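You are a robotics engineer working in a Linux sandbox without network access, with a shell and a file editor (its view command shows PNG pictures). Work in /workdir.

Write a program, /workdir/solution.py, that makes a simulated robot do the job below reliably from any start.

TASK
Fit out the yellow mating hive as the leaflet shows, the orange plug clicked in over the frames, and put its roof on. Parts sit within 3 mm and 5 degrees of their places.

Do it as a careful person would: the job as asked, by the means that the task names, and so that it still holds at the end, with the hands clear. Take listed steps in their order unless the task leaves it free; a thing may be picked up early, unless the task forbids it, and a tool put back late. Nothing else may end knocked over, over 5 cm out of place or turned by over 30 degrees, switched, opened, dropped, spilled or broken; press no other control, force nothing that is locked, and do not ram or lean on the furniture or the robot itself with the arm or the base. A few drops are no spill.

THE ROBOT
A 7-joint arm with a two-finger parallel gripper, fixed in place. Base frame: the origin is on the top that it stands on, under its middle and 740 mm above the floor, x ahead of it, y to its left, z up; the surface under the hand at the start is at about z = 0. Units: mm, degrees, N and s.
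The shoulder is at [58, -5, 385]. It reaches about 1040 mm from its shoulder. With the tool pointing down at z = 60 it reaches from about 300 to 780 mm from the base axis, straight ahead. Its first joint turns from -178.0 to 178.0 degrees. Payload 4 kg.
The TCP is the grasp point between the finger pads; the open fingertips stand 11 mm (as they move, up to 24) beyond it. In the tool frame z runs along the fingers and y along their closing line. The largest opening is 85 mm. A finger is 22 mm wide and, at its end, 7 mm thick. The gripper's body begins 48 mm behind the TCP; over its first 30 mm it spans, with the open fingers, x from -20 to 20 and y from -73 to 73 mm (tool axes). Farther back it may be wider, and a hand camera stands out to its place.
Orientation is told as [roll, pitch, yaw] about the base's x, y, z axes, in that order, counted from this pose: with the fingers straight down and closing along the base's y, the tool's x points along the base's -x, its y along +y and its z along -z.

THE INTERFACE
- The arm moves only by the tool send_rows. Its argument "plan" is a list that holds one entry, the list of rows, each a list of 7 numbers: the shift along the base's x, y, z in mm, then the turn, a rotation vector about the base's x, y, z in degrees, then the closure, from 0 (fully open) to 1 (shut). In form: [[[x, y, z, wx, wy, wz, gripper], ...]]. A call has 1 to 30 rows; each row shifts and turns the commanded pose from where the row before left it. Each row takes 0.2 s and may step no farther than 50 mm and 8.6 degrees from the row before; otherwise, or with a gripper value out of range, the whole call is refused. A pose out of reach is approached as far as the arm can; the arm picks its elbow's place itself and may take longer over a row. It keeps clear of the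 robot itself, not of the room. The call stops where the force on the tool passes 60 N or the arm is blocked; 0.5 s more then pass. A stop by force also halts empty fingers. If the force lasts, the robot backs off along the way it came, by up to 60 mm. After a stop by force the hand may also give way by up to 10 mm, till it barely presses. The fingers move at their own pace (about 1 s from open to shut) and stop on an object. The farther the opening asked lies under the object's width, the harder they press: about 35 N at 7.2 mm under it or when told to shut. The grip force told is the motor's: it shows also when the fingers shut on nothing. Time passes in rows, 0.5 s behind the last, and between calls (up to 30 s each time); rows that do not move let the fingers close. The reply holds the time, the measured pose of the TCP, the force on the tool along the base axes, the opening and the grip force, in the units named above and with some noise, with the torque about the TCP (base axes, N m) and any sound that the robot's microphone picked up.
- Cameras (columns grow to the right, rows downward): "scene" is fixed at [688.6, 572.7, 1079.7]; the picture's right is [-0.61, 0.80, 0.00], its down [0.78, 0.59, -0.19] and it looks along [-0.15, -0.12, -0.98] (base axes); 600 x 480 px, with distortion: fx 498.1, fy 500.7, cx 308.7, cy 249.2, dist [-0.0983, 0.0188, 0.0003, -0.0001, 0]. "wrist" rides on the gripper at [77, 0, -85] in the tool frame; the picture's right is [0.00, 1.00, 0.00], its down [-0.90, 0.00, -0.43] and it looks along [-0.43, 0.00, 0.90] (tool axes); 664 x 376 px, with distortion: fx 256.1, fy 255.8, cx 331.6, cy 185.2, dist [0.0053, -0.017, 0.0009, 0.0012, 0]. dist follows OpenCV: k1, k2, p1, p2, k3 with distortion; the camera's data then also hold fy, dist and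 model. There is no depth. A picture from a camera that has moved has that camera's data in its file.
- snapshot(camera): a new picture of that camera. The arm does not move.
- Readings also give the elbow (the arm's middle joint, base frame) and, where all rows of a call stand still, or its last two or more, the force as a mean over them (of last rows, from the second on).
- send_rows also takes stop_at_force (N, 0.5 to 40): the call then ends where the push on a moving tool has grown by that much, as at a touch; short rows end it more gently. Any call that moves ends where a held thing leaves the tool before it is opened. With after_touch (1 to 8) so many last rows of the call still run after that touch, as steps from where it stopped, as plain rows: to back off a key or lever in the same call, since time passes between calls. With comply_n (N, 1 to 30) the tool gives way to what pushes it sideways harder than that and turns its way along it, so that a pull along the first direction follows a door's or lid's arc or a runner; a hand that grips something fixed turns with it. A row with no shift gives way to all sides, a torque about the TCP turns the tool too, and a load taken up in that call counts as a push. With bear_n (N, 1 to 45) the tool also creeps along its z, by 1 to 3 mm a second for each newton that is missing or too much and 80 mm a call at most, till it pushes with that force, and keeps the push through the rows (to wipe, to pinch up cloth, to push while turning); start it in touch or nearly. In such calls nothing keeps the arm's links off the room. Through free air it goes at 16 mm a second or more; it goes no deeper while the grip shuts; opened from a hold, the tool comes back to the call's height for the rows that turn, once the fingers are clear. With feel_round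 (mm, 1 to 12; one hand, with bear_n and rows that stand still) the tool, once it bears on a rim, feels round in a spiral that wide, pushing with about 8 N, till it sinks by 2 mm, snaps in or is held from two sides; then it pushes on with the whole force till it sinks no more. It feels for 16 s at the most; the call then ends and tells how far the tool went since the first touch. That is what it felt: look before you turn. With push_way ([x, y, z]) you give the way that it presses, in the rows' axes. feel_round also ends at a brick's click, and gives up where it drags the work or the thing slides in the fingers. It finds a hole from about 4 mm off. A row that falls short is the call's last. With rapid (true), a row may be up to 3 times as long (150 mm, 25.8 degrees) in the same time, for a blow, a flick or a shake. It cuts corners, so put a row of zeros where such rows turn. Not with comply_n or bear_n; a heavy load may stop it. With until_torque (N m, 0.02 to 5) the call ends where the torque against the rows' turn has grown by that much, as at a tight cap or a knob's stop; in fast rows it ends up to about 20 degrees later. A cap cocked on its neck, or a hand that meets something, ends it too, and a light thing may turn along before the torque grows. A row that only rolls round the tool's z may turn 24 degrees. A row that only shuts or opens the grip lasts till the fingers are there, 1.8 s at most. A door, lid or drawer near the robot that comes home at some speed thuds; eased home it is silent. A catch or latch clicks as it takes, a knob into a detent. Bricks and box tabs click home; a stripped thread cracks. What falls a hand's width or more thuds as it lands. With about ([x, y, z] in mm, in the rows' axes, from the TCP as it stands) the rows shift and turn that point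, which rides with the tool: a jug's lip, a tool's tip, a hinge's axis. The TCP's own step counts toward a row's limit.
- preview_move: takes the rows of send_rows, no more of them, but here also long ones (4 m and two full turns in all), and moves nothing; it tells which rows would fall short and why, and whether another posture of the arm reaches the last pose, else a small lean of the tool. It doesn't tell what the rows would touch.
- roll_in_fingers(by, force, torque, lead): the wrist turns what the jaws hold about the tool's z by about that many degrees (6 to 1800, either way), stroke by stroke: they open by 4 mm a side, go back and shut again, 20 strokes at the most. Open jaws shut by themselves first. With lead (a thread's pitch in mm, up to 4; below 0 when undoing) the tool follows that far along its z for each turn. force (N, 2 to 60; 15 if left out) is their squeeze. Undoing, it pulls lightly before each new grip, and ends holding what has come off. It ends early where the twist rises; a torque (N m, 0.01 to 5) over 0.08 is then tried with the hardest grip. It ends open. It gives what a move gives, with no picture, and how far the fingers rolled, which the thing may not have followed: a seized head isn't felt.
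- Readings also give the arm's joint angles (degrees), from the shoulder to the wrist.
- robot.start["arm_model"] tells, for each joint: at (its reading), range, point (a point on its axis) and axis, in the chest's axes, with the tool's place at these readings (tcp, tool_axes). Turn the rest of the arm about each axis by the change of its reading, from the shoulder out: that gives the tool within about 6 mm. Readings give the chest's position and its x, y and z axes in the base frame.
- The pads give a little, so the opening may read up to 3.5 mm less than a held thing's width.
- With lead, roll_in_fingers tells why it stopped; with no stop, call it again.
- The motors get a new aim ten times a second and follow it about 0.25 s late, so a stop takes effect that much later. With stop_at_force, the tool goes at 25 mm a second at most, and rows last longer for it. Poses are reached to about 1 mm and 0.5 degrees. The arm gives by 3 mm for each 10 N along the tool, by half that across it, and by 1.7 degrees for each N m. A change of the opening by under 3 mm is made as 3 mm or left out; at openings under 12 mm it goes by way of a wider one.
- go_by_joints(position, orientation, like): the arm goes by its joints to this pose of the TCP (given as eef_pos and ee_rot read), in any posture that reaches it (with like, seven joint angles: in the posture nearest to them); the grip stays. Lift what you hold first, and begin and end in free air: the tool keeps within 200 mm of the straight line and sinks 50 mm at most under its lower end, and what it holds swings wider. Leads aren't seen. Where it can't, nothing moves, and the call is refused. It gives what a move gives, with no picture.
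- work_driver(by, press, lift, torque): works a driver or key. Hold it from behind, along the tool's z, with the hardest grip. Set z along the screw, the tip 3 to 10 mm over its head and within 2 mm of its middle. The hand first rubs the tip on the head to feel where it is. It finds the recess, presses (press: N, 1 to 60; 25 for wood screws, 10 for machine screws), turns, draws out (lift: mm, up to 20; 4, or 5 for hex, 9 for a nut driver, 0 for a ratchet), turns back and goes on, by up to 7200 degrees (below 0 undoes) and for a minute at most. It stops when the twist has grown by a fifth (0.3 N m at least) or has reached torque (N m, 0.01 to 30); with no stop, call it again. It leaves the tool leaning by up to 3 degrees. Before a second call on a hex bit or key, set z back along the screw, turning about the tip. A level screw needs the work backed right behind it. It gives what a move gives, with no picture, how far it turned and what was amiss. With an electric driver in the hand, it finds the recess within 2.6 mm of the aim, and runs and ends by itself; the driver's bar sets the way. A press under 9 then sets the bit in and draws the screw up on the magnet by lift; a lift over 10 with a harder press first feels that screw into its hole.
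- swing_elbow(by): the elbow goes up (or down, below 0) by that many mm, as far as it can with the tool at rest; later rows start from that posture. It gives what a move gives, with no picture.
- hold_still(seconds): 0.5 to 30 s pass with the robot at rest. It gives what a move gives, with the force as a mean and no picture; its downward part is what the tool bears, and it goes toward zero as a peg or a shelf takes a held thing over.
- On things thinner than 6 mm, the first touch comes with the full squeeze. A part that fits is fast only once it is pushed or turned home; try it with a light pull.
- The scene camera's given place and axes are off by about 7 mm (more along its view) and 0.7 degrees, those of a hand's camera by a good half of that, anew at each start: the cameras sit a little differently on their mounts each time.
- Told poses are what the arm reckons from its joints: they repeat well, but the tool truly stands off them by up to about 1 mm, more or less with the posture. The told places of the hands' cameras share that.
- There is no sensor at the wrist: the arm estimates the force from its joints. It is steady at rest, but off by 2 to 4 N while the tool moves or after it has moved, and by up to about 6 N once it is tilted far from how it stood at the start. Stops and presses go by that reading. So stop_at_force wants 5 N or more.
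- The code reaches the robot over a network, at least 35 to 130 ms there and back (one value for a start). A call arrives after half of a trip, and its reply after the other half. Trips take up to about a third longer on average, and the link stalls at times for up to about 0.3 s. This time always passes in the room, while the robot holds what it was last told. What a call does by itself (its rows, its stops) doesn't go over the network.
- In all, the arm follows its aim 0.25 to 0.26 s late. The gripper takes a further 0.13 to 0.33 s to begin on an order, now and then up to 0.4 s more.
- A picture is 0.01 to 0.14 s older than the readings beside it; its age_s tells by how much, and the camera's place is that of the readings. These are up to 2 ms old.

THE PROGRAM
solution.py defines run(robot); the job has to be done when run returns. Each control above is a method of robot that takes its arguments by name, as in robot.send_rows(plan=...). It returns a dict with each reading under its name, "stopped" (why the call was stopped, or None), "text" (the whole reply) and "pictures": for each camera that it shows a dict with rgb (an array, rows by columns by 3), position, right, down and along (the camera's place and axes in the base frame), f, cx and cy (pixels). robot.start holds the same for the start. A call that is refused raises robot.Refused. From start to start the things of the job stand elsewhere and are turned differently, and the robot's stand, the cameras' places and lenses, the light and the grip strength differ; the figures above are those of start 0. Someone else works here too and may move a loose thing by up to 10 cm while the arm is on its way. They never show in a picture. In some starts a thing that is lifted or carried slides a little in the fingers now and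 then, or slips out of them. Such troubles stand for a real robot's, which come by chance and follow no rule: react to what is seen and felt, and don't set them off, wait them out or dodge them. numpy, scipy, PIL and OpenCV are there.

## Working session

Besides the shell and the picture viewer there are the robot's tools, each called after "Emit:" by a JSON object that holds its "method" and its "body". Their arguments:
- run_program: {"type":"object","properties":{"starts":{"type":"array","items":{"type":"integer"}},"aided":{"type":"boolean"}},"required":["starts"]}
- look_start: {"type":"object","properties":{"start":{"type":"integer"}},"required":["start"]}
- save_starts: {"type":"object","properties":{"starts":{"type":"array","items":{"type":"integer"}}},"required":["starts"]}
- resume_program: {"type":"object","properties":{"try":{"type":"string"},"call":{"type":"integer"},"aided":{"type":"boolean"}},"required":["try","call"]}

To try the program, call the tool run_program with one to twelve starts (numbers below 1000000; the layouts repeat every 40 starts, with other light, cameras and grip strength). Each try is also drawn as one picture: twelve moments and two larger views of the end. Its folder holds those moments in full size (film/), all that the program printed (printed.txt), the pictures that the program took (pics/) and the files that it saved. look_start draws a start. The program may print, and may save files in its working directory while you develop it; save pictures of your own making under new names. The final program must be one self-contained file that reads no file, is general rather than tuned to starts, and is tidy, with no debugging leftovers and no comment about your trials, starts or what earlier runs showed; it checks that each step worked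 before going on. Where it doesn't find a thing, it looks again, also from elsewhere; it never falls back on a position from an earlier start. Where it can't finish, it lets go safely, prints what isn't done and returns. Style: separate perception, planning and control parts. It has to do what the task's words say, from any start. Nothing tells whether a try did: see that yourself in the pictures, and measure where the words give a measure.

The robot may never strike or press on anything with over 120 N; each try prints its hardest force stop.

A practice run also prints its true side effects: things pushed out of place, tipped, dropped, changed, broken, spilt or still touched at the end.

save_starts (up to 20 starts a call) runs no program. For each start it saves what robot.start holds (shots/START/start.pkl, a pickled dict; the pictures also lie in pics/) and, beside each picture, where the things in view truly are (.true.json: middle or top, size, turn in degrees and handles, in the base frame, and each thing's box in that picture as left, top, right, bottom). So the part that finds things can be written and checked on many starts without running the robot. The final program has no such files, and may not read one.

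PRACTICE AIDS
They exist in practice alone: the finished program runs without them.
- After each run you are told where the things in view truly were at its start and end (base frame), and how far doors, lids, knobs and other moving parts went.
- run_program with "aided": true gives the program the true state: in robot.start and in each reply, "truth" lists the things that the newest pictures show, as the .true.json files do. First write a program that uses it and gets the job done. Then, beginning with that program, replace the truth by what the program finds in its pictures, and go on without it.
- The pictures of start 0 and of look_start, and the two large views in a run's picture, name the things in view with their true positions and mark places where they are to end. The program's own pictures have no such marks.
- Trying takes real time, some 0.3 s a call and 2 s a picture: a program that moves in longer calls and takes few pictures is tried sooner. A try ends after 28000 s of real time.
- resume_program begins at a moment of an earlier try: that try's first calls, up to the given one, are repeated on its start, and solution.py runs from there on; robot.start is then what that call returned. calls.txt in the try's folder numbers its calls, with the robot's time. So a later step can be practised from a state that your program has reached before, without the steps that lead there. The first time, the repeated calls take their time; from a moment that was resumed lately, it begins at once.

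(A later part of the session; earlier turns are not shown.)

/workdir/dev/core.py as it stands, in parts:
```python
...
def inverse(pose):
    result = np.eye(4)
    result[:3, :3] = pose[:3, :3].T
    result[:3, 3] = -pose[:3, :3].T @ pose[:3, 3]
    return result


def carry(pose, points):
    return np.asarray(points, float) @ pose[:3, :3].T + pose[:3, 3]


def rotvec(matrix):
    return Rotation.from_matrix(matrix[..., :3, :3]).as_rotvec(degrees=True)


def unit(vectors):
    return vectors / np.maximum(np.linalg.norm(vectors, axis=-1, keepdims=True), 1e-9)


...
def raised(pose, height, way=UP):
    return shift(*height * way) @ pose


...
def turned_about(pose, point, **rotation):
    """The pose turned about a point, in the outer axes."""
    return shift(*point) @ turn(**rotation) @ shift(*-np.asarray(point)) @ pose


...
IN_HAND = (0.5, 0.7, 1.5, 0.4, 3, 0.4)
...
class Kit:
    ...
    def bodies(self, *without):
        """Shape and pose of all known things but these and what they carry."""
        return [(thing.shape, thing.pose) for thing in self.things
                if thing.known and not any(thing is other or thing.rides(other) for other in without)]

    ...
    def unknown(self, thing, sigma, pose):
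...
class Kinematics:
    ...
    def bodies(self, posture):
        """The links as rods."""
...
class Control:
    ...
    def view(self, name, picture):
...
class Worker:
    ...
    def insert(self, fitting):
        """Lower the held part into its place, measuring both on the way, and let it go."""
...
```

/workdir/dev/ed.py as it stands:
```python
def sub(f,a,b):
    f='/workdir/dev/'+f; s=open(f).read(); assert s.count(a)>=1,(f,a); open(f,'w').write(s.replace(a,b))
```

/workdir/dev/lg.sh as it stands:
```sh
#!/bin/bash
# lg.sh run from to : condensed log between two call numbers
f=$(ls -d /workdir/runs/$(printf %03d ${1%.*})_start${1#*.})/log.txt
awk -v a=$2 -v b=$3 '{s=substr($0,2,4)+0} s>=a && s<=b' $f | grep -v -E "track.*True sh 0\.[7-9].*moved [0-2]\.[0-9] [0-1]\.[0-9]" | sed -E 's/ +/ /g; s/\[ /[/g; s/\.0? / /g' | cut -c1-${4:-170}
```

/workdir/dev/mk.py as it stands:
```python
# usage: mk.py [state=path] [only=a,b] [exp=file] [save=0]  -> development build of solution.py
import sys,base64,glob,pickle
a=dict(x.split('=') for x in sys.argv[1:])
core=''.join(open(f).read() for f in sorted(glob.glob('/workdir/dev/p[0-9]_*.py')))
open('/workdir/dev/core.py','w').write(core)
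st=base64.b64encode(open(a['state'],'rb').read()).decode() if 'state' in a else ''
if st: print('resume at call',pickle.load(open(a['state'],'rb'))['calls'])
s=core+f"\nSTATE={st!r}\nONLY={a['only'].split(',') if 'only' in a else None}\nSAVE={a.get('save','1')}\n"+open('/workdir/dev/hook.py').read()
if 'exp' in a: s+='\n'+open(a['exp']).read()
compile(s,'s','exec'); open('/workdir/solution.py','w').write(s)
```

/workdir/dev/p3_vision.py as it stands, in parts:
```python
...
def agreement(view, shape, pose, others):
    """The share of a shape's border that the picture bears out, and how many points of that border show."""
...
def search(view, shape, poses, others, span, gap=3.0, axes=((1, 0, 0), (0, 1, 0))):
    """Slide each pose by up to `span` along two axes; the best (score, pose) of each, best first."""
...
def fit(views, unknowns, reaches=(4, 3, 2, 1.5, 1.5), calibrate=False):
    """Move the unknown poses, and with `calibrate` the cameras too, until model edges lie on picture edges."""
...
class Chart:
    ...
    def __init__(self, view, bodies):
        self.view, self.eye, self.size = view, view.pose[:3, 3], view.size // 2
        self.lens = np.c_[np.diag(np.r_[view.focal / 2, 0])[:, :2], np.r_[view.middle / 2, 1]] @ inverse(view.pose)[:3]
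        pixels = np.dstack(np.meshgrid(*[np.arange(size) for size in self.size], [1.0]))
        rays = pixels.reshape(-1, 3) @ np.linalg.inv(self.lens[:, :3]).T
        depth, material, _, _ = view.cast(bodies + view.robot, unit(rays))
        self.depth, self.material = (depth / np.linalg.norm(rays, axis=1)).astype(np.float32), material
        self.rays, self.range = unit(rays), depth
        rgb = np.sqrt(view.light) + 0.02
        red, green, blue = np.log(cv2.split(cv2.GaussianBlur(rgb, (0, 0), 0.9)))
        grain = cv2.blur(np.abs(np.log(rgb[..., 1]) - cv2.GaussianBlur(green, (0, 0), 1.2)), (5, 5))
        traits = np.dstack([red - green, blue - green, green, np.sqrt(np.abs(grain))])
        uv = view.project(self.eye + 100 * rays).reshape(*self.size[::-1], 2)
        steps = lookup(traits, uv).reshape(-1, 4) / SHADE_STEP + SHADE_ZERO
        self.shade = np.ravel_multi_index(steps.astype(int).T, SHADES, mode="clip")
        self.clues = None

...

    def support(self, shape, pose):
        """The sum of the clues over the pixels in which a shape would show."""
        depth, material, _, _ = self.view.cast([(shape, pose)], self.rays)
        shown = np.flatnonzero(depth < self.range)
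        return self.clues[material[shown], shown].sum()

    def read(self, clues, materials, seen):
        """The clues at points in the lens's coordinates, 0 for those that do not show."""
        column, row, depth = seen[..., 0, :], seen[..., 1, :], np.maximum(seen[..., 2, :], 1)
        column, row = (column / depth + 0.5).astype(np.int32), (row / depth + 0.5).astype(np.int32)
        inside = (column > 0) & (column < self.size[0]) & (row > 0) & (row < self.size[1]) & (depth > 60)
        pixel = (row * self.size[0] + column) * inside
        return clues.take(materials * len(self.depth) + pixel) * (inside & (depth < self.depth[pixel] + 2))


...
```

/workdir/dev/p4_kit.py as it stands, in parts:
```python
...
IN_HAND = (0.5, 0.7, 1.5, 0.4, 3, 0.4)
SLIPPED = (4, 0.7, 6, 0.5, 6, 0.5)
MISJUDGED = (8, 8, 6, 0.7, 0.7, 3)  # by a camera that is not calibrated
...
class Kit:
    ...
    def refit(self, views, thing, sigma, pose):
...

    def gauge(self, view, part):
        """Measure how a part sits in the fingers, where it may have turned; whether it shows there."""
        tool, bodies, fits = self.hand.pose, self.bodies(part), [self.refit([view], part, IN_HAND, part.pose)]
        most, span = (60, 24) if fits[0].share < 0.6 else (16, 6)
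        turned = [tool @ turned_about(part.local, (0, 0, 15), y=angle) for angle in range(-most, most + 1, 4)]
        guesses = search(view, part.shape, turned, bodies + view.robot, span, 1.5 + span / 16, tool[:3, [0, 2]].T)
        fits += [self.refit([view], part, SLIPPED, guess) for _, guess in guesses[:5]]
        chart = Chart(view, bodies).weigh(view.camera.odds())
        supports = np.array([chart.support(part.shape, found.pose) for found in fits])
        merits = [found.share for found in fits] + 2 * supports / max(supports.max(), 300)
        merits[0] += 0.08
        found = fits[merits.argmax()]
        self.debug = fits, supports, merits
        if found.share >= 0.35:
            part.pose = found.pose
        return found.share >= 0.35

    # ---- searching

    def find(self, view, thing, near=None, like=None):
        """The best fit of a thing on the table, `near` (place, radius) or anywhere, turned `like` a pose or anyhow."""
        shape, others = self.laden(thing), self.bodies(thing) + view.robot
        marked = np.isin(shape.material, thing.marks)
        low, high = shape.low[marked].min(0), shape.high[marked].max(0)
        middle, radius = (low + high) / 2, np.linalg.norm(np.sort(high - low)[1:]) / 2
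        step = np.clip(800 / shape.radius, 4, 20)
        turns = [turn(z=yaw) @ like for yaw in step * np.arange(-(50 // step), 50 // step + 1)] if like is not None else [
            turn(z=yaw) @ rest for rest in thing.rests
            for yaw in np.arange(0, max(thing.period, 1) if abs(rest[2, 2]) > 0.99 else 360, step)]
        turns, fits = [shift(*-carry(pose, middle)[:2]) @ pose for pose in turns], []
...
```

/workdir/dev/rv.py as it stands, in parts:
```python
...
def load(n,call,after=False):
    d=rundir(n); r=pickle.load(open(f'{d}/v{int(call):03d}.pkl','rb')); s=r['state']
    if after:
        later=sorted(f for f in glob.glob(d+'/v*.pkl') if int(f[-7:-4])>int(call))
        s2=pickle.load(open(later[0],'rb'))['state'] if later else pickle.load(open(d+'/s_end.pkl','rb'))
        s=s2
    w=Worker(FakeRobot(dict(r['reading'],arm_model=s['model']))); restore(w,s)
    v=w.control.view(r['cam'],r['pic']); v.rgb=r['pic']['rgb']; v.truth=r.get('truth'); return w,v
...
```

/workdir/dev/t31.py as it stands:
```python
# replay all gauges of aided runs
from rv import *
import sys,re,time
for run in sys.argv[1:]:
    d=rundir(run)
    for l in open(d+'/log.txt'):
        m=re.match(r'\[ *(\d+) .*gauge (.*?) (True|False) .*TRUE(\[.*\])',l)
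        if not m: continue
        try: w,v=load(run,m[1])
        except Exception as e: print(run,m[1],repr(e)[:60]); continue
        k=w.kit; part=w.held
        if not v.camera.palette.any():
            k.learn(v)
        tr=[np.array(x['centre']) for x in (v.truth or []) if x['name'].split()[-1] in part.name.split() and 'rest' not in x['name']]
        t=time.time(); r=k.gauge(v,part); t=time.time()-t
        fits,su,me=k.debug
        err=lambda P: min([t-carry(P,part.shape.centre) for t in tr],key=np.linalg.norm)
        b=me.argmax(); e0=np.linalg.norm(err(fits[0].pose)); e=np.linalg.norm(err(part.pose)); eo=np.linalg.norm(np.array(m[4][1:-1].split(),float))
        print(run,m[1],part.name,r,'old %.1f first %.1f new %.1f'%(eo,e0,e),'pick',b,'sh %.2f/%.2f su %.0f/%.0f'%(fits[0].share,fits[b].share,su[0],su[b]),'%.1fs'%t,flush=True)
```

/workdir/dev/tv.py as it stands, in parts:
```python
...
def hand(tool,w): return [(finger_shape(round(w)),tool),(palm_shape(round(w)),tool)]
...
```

```bash
cd /workdir/dev; export OMP_NUM_THREADS=1; ./lg.sh 19.31 505 540 | cut -c1-160; ./lg.sh 16.38 150 215 | cut -c1-160; python rv.py 19.31 1 2 - 110 516g 523g 16.38:172g 179g
```

```text
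[505 768s] track hive W None sh 0.00 n 0 moved 0 0 TRUE[-1.1 -0.3 0.2] 
[510 774s] gauge roof True sh 0.83 n 406 dpart [0.2 0.1 -0.1 -0.2 -0.2 -0.3] in hive [-0.6 130.6 148 -0 -0.2 -0.1] TRUE[0.6 -0.2 -0.9] 
[516 784s] gauge roof True sh 0.15 n 538 dpart [-25 0.3 -7.7 0.5 0.3 0.3] in hive [-26.3 0.8 130.1 0.5 0 0.3] TRUE[-2.5 25.4 -0.1] 
[516 784s] track hive W None sh 0.00 n 0 moved 0 0 TRUE[-2.1 -0.4 -0 ] 
[521 789s] ! send_rows {'stop_at_force': 7} stopped in row 13: touch [] F [-2.6, -2.1, -0.7] z 189.7
[523 793s] gauge roof True sh 0.14 n 297 dpart [-0.4 -0.1 0.3 -0 0.3 0.1] in hive [-0.5 -0.1 113 -0.1 0.5 0 ] TRUE[-2.2 25.4 -0 ] 
[523 793s] track hive W None sh 0.00 n 0 moved 0 0 TRUE[-2.1 -0.4 -0 ] 
[526 796s] gauge roof True sh 0.10 n 526 dpart [-0.1 -0 -0 0 -0 -0 ] in hive [-0.9 0.2 124.5 -0 0.4 -0.1] TRUE[-2.1 24.9 -0.5] 
[526 796s] track hive W None sh 0.00 n 0 moved 0 0 TRUE[-2.1 -0.4 -0 ] 
[532 801s] gauge roof True sh 0.15 n 309 dpart [24.5 -0 -4.3 0.2 -0.2 0.1] in hive [24.3 -0.8 133.9 0.3 0 0 ] TRUE[-0.5 0.9 0.1] 
[532 801s] track hive W None sh 0.00 n 0 moved 0 0 TRUE[-2.1 -0.4 -0 ] 
[539 811s] gauge roof True sh 0.83 n 447 dpart [0 -0.4 -0.1 -0.4 -0 0.2] in hive [-1 0.4 101.6 -0.2 -0.1 0.2] TRUE[0.2 1.3 0.4] 
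[539 811s] track hive W None sh 0.00 n 0 moved 0 0 TRUE[-2.1 -0.4 -0 ] 
[153 254s] find rack W sh 0.75 n 1385 [157.2 534 14.7] (2.9s)
[153 254s] track excluder W True sh 0.45 n 133 moved 13.9 17 local [98 0.1 102.1 -0.3 -17 0 ] TRUE[13.6 -2.2 -1.5] 
[153 254s] plan excluder cost 3.6 w8 gc1.5 tw0 open 26/20 way [0.3 -0.1 1 ] tilt 17->0 entry 114 (1.8s)
[153 254s] > pinch excluder
[158 266s] track frame 3 W True sh 0.84 n 259 moved 2.4 2.2 local [19 -0.5 94.3 1 3.9 -0.1] TRUE[-3.2 1.9 0.7] 
[166 276s] set_opening width 8.8 F [1.5, -2.6, -1.4] 
[167 278s] > insert excluder
[172 285s] gauge excluder True sh 0.66 n 89 dpart [-0.5 -0.1 0.6 -1.4 -0 0.2] in hive [43 -0.4 223 -0.3 2.1 -179.5] TRUE[1.5 -9.8 1.2] 
[176 288s] ! send_rows {'stop_at_force': 8} stopped in row 8: touch [] F [-0.9, -0.8, 0.5] z 215.1
[179 292s] gauge excluder True sh 0.63 n 87 dpart [0.4 -0.3 -0.4 -0.1 -0 0 ] in hive [41.4 0.7 207.2 -0 -0.2 -180 ] TRUE[2 -10 1.1] 
[183 295s] ! send_rows {'stop_at_force': 8} stopped in row 6: touch [] F [-0.6, -0.6, 1.1] z 215.1
[186 298s] gauge excluder True sh 0.65 n 85 dpart [-0.5 0 0.7 0.3 0.1 -0 ] in hive [42.6 0.5 207.4 -0.5 0.5 180 ] TRUE[1.7 -8.5 0.7] 
[190 301s] ! send_rows {'stop_at_force': 8} stopped in row 5: touch [] F [1.5, -0.4, -0.1] z 215.1
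[193 305s] gauge excluder True sh 0.70 n 102 dpart [0.6 -0.1 -0.2 -1 0.3 0.1] in hive [40.9 -0.1 207.2 0.5 1.4 -180 ] TRUE[1.6 -10 1 ] 
[197 308s] ! send_rows {'stop_at_force': 8} stopped in row 5: touch [] F [-1.3, -0.2, 2.4] z 215.2
[200 311s] gauge excluder True sh 0.68 n 111 dpart [-0.6 -0.3 0.6 -1.1 0.3 -0.1] in hive [42.9 0 207.6 0.8 2.1 -180 ] TRUE[0.2 -8.4 0.4] 
[203 314s] TROUBLE the excluder does not go in
[204 316s] > lay_down 
[208 322s] gauge excluder True sh 0.82 n 91 dpart [0.5 0.2 -0.2 1.7 -0 0.1] in hive [-143.8 -371.7 131 -15.2 -13.6 -111.3] TRUE[8.2 -2 -2 ] 
[212 325s] ! send_rows {'stop_at_force': 8} stopped in row 5: touch [] F [0.5, -1.7, 0.5] z 143.4
[214 330s] > doubt excluder
516g True [28.49  0.78 71.82]
523g False [14.88 -0.36 83.77]
172g True [ 0.21  0.52 20.02]
179g True [ 0.4   0.16 20.24]
```

View /workdir/view/a.png

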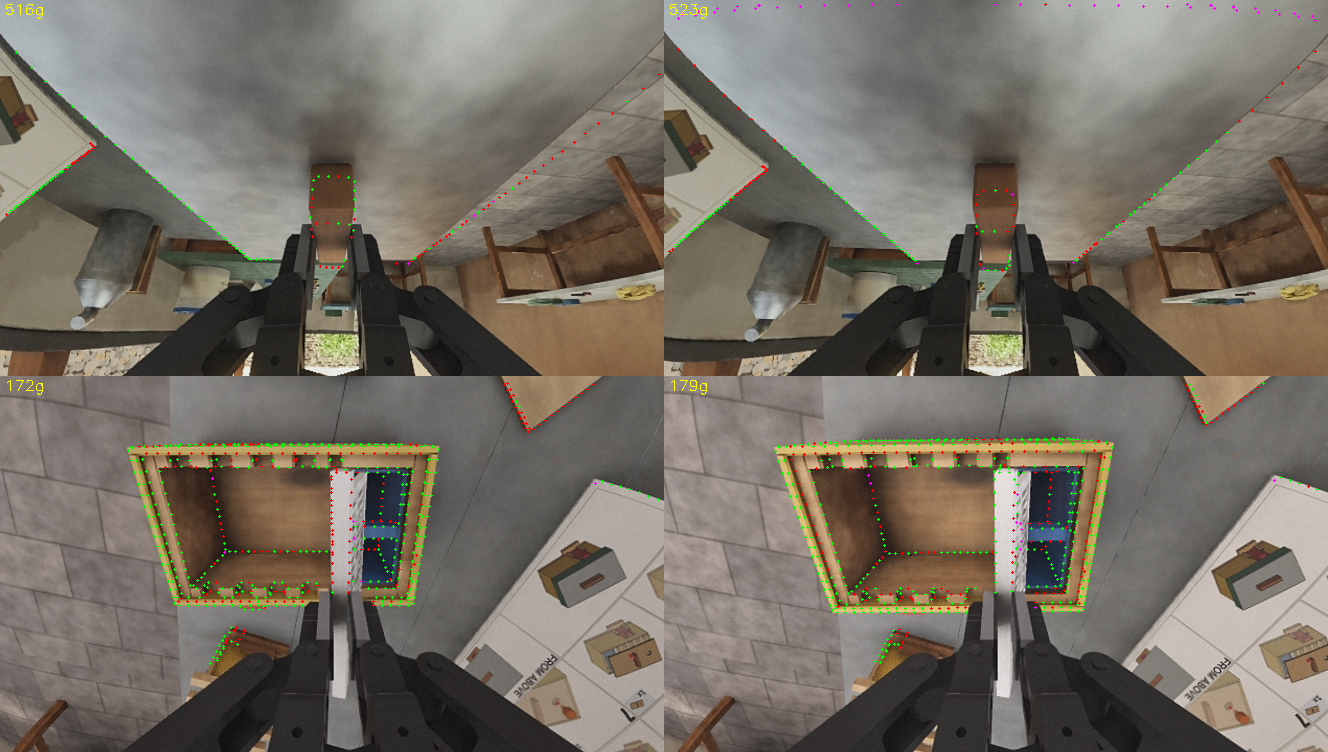

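```bash
cd /workdir/dev; export OMP_NUM_THREADS=1; python rv.py 19.31 1.6 1 - 110 510a 516; cat > /tmp/a.py <<'EOF'
import sys; sys.path.insert(0,'/workdir/dev')
from rv import *
w,v=load('19.31',516); k=w.kit; p=w.held
print(agreement(v,p.shape,p.pose,k.bodies(p)+v.robot))
for r in ((6,4,3,2,1.5),(2,1.5,1.5)):
    u=k.unknown(p,IN_HAND,p.pose); fit([v],[u],r); print(u.error,agreement(v,p.shape,u.pose,k.bodies(p)+v.robot))
EOF
python /tmp/a.py
```

```text
(np.float64(0.1862138124600577), 304)
[ 0.09  0.27 -0.15  0.78  1.09  0.33] (np.float64(0.24072360722006886), 316)
[ 0.03 -0.03 -0.26  0.32  0.24 -0.16] (np.float64(0.22346099265967811), 305)
```

View /workdir/view/a.png

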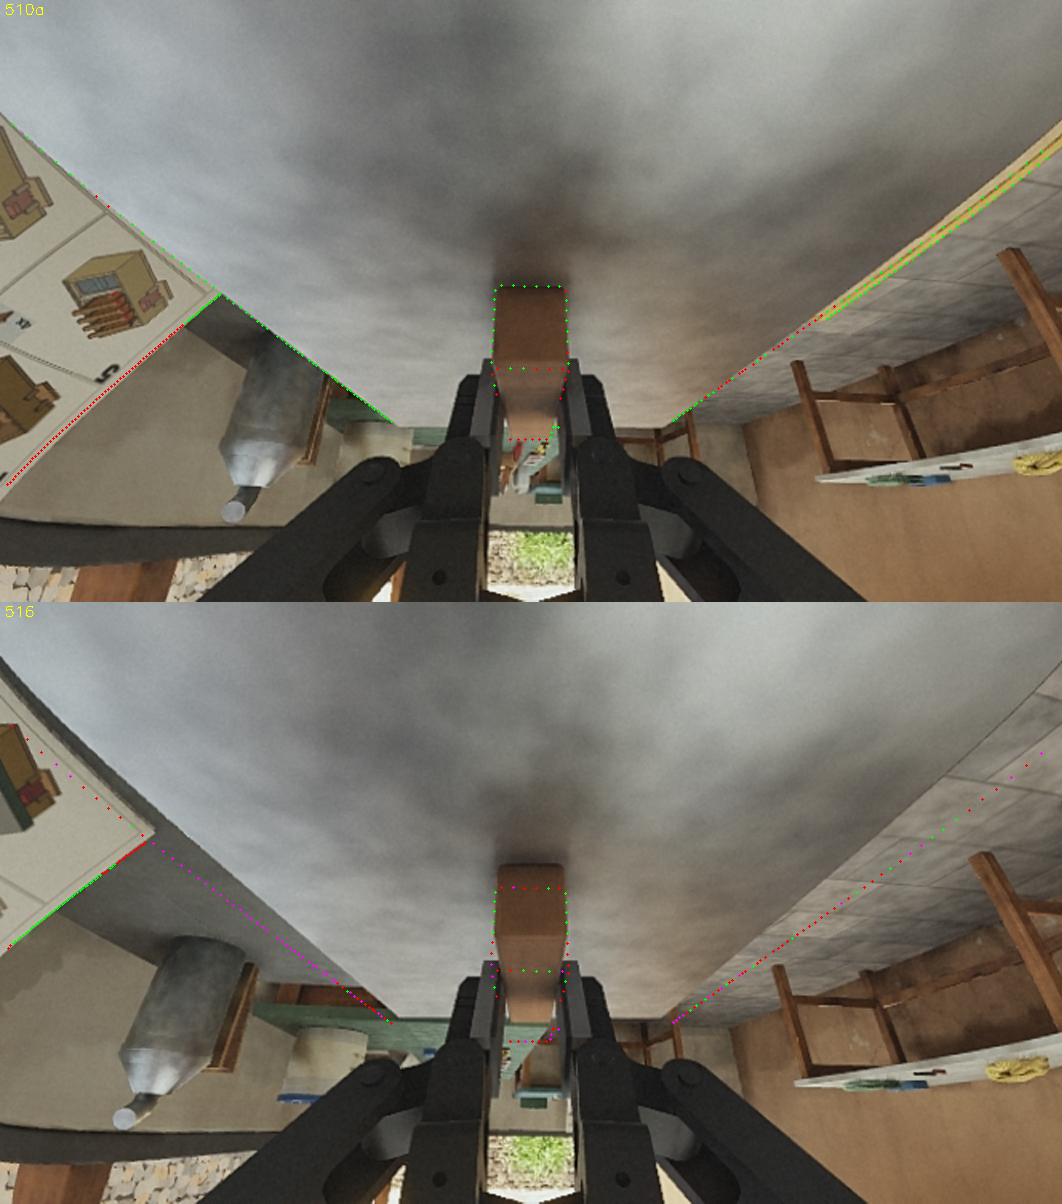

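```bash
cd /workdir/dev; export OMP_NUM_THREADS=1; python - <<'EOF'
from ed import sub
sub('p3_vision.py','''        self.rays, self.range = unit(rays), depth
''','')
a=open('p3_vision.py').read(); i=a.index('    def support('); j=a.index('    def read(self')
open('p3_vision.py','w').write(a[:i]+a[j:])
sub('p4_kit.py','SLIPPED = (4, 0.7, 6, 0.5, 6, 0.5)','SLIPPED = (3, 0.7, 3, 0.5, 4, 0.5)\nCOCKED = (3, 1.5, 3, 4, 4, 2)')
a=open('p4_kit.py').read(); i=a.index('    def gauge('); j=a.index('    # ---- searching')
a=a[:i]+'''    def gauge(self, view, part):
        """Measure how a part sits in the fingers, where it may have sunk or turned; whether it shows there."""
        tool, others = self.hand.pose, self.bodies(part) + view.robot
        down, pads = -unit(tool[2, :3] * (1, 0, 1)), (0, 0, 15)

        def trials(sigma, drops, turns):
            poses = [tool @ raised(turned_about(part.local, pads, **angles), drop, down)
                     for drop in drops for angles in turns]
            guesses = search(view, part.shape, poses, others, 4, 2.0, tool[:3, [0, 2]].T)
            return [self.refit([view], part, sigma, guess) for _, guess in guesses[:8]]

        def merit(found):
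            move = inverse(tool) @ found.pose @ inverse(part.local)
            slide = carry(move, pads) - pads
            oddness = np.linalg.norm(slide - 0.7 * max(slide @ down, 0) * down) + 0.3 * np.linalg.norm(rotvec(move))
            return (found.share - 0.3) * found.count * np.exp(-oddness / 40) + (found is fits[0]) * (3 + found.count / 30)

        fits = [self.refit([view], part, IN_HAND, part.pose)]
        fits += trials(SLIPPED, (0, 6, 12), [{"y": angle} for angle in range(-16, 17, 4)])
        if max(fits, key=merit).share < 0.75:
            fits += trials(SLIPPED, (0, 6, 12, 18, 24), [{"y": angle} for angle in range(-60, 61, 5)])
            fits += trials(COCKED, (0,), [{"x": angle} for angle in range(-20, 21, 4)])
        found = max(fits, key=merit)
        self.debug = fits, np.array([f.count for f in fits]), np.array([merit(f) for f in fits])
        if found.share >= 0.35:
            part.pose = found.pose
        return found.share >= 0.35

'''+a[j:]
open('p4_kit.py','w').write(a)
EOF
python mk.py; python t31.py 19.17 16.2 14.4 16.31 > /tmp/g1.txt 2>&1 & python t31.py 19.31 16.38 16.17 14.2 > /tmp/g2.txt 2>&1; wait; cat /tmp/g1.txt /tmp/g2.txt > /tmp/g.txt; wc -l /tmp/g.txt; grep -v "pick 0" /tmp/g.txt | head -70; echo; grep "pick 0" /tmp/g.txt | awk '{for(i=1;i<NF;i++) if($i=="new" && $(i+1)>2.8) print}'
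```

```text
211 /tmp/g.txt
19.17 56 gate True old 1.0 first 0.9 new 1.2 pick 3 sh 0.94/0.95 su 130/154 0.2s
19.17 106 gate True old 5.9 first 5.9 new 1.0 pick 1 sh 0.82/0.91 su 88/100 0.2s
19.17 223 gate True old 0.5 first 0.3 new 3.7 pick 10 sh 0.70/0.79 su 101/175 0.8s
19.17 236 gate True old 1.3 first 1.1 new 2.1 pick 8 sh 0.81/0.81 su 93/113 0.2s
19.17 540 frame 4 True old 3.3 first 3.3 new 8.3 pick 22 sh 0.66/0.73 su 116/313 1.1s
19.17 586 crown board True old 1.3 first 1.4 new 1.2 pick 21 sh 0.74/0.78 su 517/521 1.6s
19.17 673 plug True old 1.2 first 0.9 new 23.4 pick 12 sh 0.23/0.54 su 33/17 1.5s
19.17 710 crown board True old 0.6 first 0.5 new 0.9 pick 5 sh 0.93/0.79 su 453/654 0.5s
16.2 66 gate True old 1.1 first 1.3 new 2.7 pick 1 sh 0.88/0.94 su 101/172 0.2s
16.2 153 excluder True old 9.9 first 9.9 new 10.8 pick 6 sh 0.90/0.85 su 72/142 0.2s
16.2 490 plug True old 2.3 first 1.6 new 3.0 pick 5 sh 0.83/0.91 su 39/58 0.2s
16.2 499 plug True old 3.1 first 3.0 new 2.0 pick 19 sh 0.70/0.78 su 69/75 1.0s
14.4 66 gate True old 0.5 first 1.7 new 5.7 pick 1 sh 0.81/0.86 su 95/141 0.2s
14.4 78 gate True old 0.7 first 0.7 new 2.6 pick 5 sh 0.87/0.91 su 84/95 0.2s
14.4 120 feeder True old 0.4 first 0.4 new 1.2 pick 4 sh 0.92/0.81 su 82/147 0.4s
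16.31 81 gate True old 0.7 first 0.4 new 12.5 pick 10 sh 0.81/0.96 su 83/161 0.8s
19.31 394 crown board True old 4.7 first 3.1 new 0.3 pick 1 sh 0.60/0.78 su 581/574 0.6s
19.31 401 crown board True old 1.2 first 5.1 new 0.6 pick 2 sh 0.57/0.82 su 399/528 0.6s
19.31 454 plug True old 1.4 first 1.4 new 5.3 pick 12 sh 0.61/0.76 su 57/63 1.1s
19.31 516 roof True old 25.5 first 7.8 new 0.8 pick 2 sh 0.24/0.74 su 316/347 1.5s
19.31 532 roof True old 1.0 first 25.2 new 16.1 pick 1 sh 0.42/0.60 su 342/325 1.7s
16.38 172 excluder True old 10.0 first 9.9 new 0.3 pick 19 sh 0.73/0.92 su 108/140 0.9s
16.38 179 excluder True old 10.3 first 10.2 new 5.0 pick 19 sh 0.58/0.82 su 75/206 1.0s
16.38 186 excluder True old 8.7 first 8.8 new 1.4 pick 19 sh 0.64/0.91 su 75/142 0.9s
16.38 193 excluder True old 10.2 first 10.4 new 1.0 pick 17 sh 0.68/0.94 su 78/146 1.0s
16.38 200 excluder True old 8.4 first 8.4 new 10.7 pick 21 sh 0.71/0.86 su 82/182 0.9s
16.17 63 gate True old 1.9 first 2.0 new 3.4 pick 1 sh 0.75/0.92 su 104/98 0.2s
16.17 229 gate True old 1.4 first 1.3 new 1.6 pick 6 sh 0.93/0.91 su 125/148 0.2s
16.17 451 gate True old 1.0 first 1.2 new 2.3 pick 3 sh 0.85/0.88 su 103/123 0.2s
14.2 68 gate True old 0.5 first 1.8 new 0.6 pick 6 sh 0.74/0.85 su 101/96 0.2s
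14.2 74 gate True old 0.4 first 0.5 new 2.3 pick 8 sh 0.85/0.86 su 97/115 0.2s

19.17 88 gate True old 6.3 first 6.3 new 6.3 pick 0 sh 0.89/0.89 su 175/175 0.2s
19.17 93 gate True old 6.7 first 6.7 new 6.7 pick 0 sh 0.90/0.90 su 176/176 0.2s
19.17 99 gate True old 5.8 first 5.7 new 5.7 pick 0 sh 0.83/0.83 su 102/102 0.3s
19.17 546 frame 4 True old 3.1 first 3.0 new 3.0 pick 0 sh 0.88/0.88 su 80/80 0.2s
16.2 159 excluder True old 9.7 first 9.7 new 9.7 pick 0 sh 0.89/0.89 su 73/73 0.2s
16.2 166 excluder True old 4.9 first 4.9 new 4.9 pick 0 sh 0.90/0.90 su 67/67 0.2s
16.2 234 frame 3 True old 2.9 first 2.9 new 2.9 pick 0 sh 0.93/0.93 su 89/89 0.2s
16.2 506 plug True old 3.9 first 3.6 new 3.6 pick 0 sh 0.88/0.88 su 44/44 0.3s
19.31 115 gate True old 3.5 first 3.6 new 3.6 pick 0 sh 0.83/0.83 su 83/83 0.2s
19.31 121 gate True old 3.3 first 3.2 new 3.2 pick 0 sh 0.89/0.89 su 85/85 0.2s
19.31 523 roof True old 25.5 first 25.6 new 25.6 pick 0 sh 0.51/0.51 su 342/342 1.6s
19.31 526 roof True old 25.0 first 25.0 new 25.0 pick 0 sh 0.49/0.49 su 343/343 1.7s
16.38 208 excluder True old 8.7 first 8.7 new 8.7 pick 0 sh 0.90/0.90 su 78/78 0.2s
16.17 260 gate True old 2.9 first 2.9 new 2.9 pick 0 sh 0.90/0.90 su 104/104 0.2s
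```

```bash
cd /workdir/dev; export OMP_NUM_THREADS=1; ./lg.sh 16.2 140 180 | cut -c1-160; python rv.py 16.2 2 3 excluder 110 153a 159a 166a 19.31:115a 16.17:260a 19.17:546a 2>&1 | tail -3
```

```text
[147 225s] set_opening width 8.7 F [1.2, -1.3, -1.3] 
[148 227s] > insert excluder
[153 234s] gauge excluder True sh 0.82 n 83 dpart [0.5 0.1 0.1 0.4 -0 0 ] in hive [42.2 0.3 222.2 0.6 0.1 -0.3] TRUE[9.8 0 1.4] 
[159 242s] gauge excluder True sh 0.87 n 83 dpart [-0 0.1 0.1 -0 0 -0 ] in hive [41.9 -0.3 128.6 0.1 0 0.1] TRUE[9.6 0.5 1.3] 
[166 250s] gauge excluder True sh 0.87 n 73 dpart [-0.2 0 0.1 -0.4 0 -0.1] in hive [42.2 0.1 107.6 -0.4 0 0 ] TRUE[4.8 -0.4 0.6] 
[168 254s] > verify excluder
[170 255s] track hive W True sh 0.62 n 851 moved 0.2 0.1 TRUE[0.3 -0 -0.2] 
[170 255s] == frame 4 cpu 36
[172 256s] plan frame 4 cost 2.8 w14 gc0.9 tw0 open 32/19 way [0 0 1.] tilt 5->5 entry 105 
[172 256s] > pinch frame 4
[176 265s] track frame 3 W True sh 0.95 n 130 moved 1.6 2.5 local [19.8 -0.7 94.4 0.6 6.6 -0.2] TRUE[-5 1 0.2] 
```

View /workdir/view/a.png

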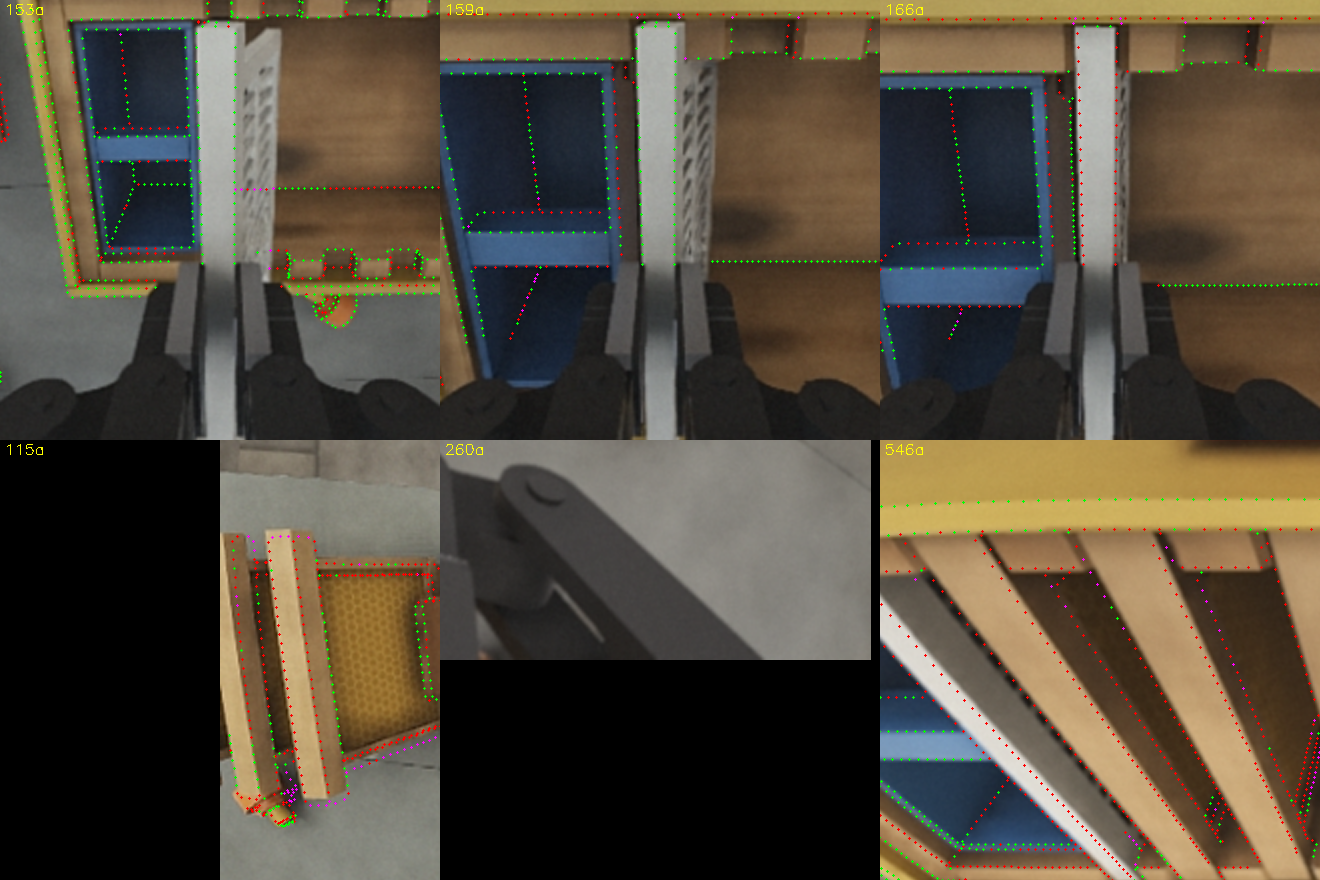

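```bash
cd /workdir/dev; export OMP_NUM_THREADS=1; grep -h -E "track (excluder|frame|rack)" ../runs/016_start2/log.txt | sed -E 's/ +/ /g; s/\[ /[/g' | cut -c1-140 | head -24; echo; grep -h -E "track (excluder|frame|rack)" ../runs/016_start38/log.txt | sed -E 's/ +/ /g; s/\[ /[/g' | cut -c1-140 | head -14; grep -h -E "track (excluder|frame .) W" ../runs/01[49]_start*/log.txt | sed -E 's/ +/ /g; s/\[ /[/g' | awk '/ 94\.| 102\.| 93\.| 95\./' | cut -c1-140 | awk 'NR%4==0' | head -30
```

```text
[133 199s] track rack W True sh 0.77 n 124.0 moved 0.6 0.5 
[133 199s] track excluder W True sh 0.44 n 124.0 moved 14.5 17.2 local [98.5 0.3 101.3 -0.5 -17.2 0.3] TRUE[14.1 -2. -0.5] 
[133 199s] track frame 2 W True sh 0.76 n 249.0 moved 0.7 0.7 local [-19.9 -0.6 93.9 0.1 -0.6 0.4] TRUE[0.4 -0. 0.7] 
[133 199s] track frame 3 W True sh 0.98 n 252.0 moved 1.8 2.6 local [20.1 -0.1 94.2 -0. 2.5 0.4] TRUE[-2. 0.7 0.4] 
[133 199s] track frame 4 W True sh 0.97 n 176.0 moved 0.8 1.1 local [60.1 0.4 94.5 -0.8 -0.7 0.4] TRUE[0.3 -0.4 0.1] 
[138 214s] track rack W True sh 0.73 n 205.0 moved 1.1 0.6 
[138 214s] track excluder W True sh 0.95 n 123.0 moved 0.9 1.2 local [97.8 -0. 101.9 0.5 -17.5 -0.2] TRUE[14.8 -0.3 -0.7] 
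[138 214s] track frame 3 W True sh 0.96 n 204.0 moved 2.2 1.7 local [19.3 0.3 94.4 0.5 4.1 -0.2] TRUE[-2.8 1.7 0.3] 
[138 214s] track frame 4 W True sh 0.96 n 161.0 moved 0.7 2.1 local [59.3 0.2 94.5 0.1 -2.5 -0.2] TRUE[2. 0.6 0.5] 
[170 255s] track excluder W True sh 0.95 n 121.0 moved 0.4 0.3 local [42.2 -0.2 107.8 -0.2 0.2 -0.1] TRUE[0.8 -0.5 -0.7] 
[176 265s] track rack W True sh 0.87 n 216.0 moved 1.2 0.2 
[176 265s] track frame 2 W True sh 0.81 n 250.0 moved 1.0 0.8 local [-20.4 -0.3 93.8 0.4 -0. -0.2] TRUE[-0.2 0.5 1.1] 
[176 265s] track frame 3 W True sh 0.95 n 130.0 moved 1.6 2.5 local [19.8 -0.7 94.4 0.6 6.6 -0.2] TRUE[-5. 1. 0.2] 
[176 265s] track frame 4 W True sh 0.96 n 136.0 moved 0.8 0.4 local [60. -0.3 94.2 -0.1 -2.1 -0.1] TRUE[1.5 0. 0.7] 
[207 303s] track frame 4 W True sh 0.96 n 138.0 moved 0.4 0.5 local [16.4 0.2 107.7 -0. 0.3 -0.4] TRUE[-0.1 0.4 0.4] 
[214 313s] track rack W True sh 0.90 n 249.0 moved 0.3 0.1 
[214 313s] track frame 1 W True sh 0.90 n 227.0 moved 0.9 0.5 local [-59.8 -0.2 94.6 -0.2 -0.5 0. ] TRUE[1. 0.6 0.1] 
[214 313s] track frame 2 W True sh 0.82 n 210.0 moved 0.7 0.5 local [-20.2 -0.4 93.3 0. -0.2 -0.1] TRUE[0.2 -0.1 1.4] 
[214 313s] track frame 3 W True sh 0.94 n 136.0 moved 0.6 0.3 local [20.2 -0.2 94. 0.3 6.8 -0.2] TRUE[-4.6 1.1 0.5] 
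[245 352s] track frame 3 W True sh 0.95 n 124.0 moved 0.8 0.2 local [-17.7 -0.6 107.7 -0.2 0.1 -0.1] TRUE[-0.1 -0.4 0.7] 
[252 362s] track rack W True sh 0.92 n 250.0 moved 3.4 0.3 
[252 362s] track frame 1 W True sh 0.68 n 179.0 moved 0.3 0.5 local [-60.3 0. 94.7 -0.1 -0.9 -0.2] TRUE[0.5 0.3 -0. ] 
[252 362s] track frame 2 W True sh 0.96 n 130.0 moved 0.9 0.2 local [-20.4 0. 94.1 0.2 -0.2 -0.1] TRUE[0.8 0.9 0.8] 
[270 381s] track rack W True sh 0.90 n 235.0 moved 2.3 0.3 

[153 254s] track rack W True sh 0.86 n 147.0 moved 0.2 0.1 
[153 254s] track excluder W True sh 0.45 n 133.0 moved 13.9 17.0 local [98. 0.1 102.1 -0.3 -17. 0. ] TRUE[13.6 -2.2 -1.5] 
[153 254s] track frame 2 W True sh 0.76 n 241.0 moved 0.8 0.5 local [-19.9 0.5 94.7 -0.5 0. 0.2] TRUE[0.9 0.6 -0.3] 
[153 254s] track frame 3 W True sh 0.97 n 198.0 moved 1.5 1.8 local [19.8 -0.1 94.1 0.2 1.8 -0. ] TRUE[-1.4 0.9 0.3] 
[153 254s] track frame 4 W True sh 0.97 n 226.0 moved 1.0 1.5 local [59.8 -0.2 94.4 0.4 -1.5 0.1] TRUE[1.5 0.8 0. ] 
[158 266s] track rack W True sh 0.72 n 202.0 moved 0.9 0.1 
[158 266s] track excluder W True sh 0.96 n 187.0 moved 0.8 1.1 local [97.5 -0.2 102.5 0.8 -17.2 0.2] TRUE[13.8 -1.4 -1.1] 
[158 266s] track frame 3 W True sh 0.84 n 259.0 moved 2.4 2.2 local [19. -0.5 94.3 1. 3.9 -0.1] TRUE[-3.2 1.9 0.7] 
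[158 266s] track frame 4 W True sh 0.95 n 106.0 moved 0.6 0.4 local [59.1 -0.1 94.4 0.8 -1.7 0.1] TRUE[1.6 1.4 0.8] 
[284 479s] track excluder W True sh 0.68 n 79.0 moved 0.0 0.0 TRUE[-307.2 -273.1 63.9] 
[93 123s] track frame 2 W True sh 0.69 n 213.0 moved 1.1 1.0 local [-20.8 -0.3 93.7 0.2 0.2 -0.2] TRUE[-1.4 0.4 0.4] 
[168 220s] track frame 2 W True sh 0.80 n 262.0 moved 1.4 0.7 local [-19.5 -0.2 94.2 0.9 0.3 -0.4] TRUE[-0.4 1. 0.1] 
[205 260s] track frame 2 W True sh 0.72 n 197.0 moved 0.3 0.8 local [-19.3 0.2 93.9 0.2 0.7 -0.2] TRUE[-0.7 0.4 0.5] 
[279 343s] track frame 1 W True sh 0.96 n 136.0 moved 0.5 0.4 local [-58.9 0.6 93. -0. 0.3 -0.2] TRUE[-0.6 0.2 1.4] 
[325 532s] track frame 1 W True sh 0.95 n 152.0 moved 1.4 1.2 local [-59.7 0.3 94.6 -0.9 0.4 -0.2] TRUE[-0.6 0.4 -0.1] 
[362 576s] track frame 3 W True sh 0.61 n 229.0 moved 0.8 0.6 local [20.7 0.9 93.1 -0.5 -0. -0.3] TRUE[0.3 0.5 1.3] 
[442 682s] track frame 4 W True sh 0.90 n 182.0 moved 1.0 0.7 local [59.7 -0.2 94.5 0.1 0.6 -0.1] TRUE[0.2 0.2 1.9] 
[100 210s] track frame 2 W True sh 0.79 n 219.0 moved 1.1 2.9 local [-20.5 -0.8 93.4 -0.2 -0.1 -3.1] TRUE[-0.4 1.9 0.1] 
[217 387s] track frame 1 W True sh 0.96 n 138.0 moved 1.5 0.7 local [-59. 0.3 93.1 0. -0.4 -0. ] TRUE[0. -1.5 1.2] 
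[292 480s] track frame 3 W True sh 0.96 n 136.0 moved 0.3 1.1 local [20.8 0.5 93.2 0.1 0.4 -0. ] TRUE[0.2 -0.4 0.8] 
```

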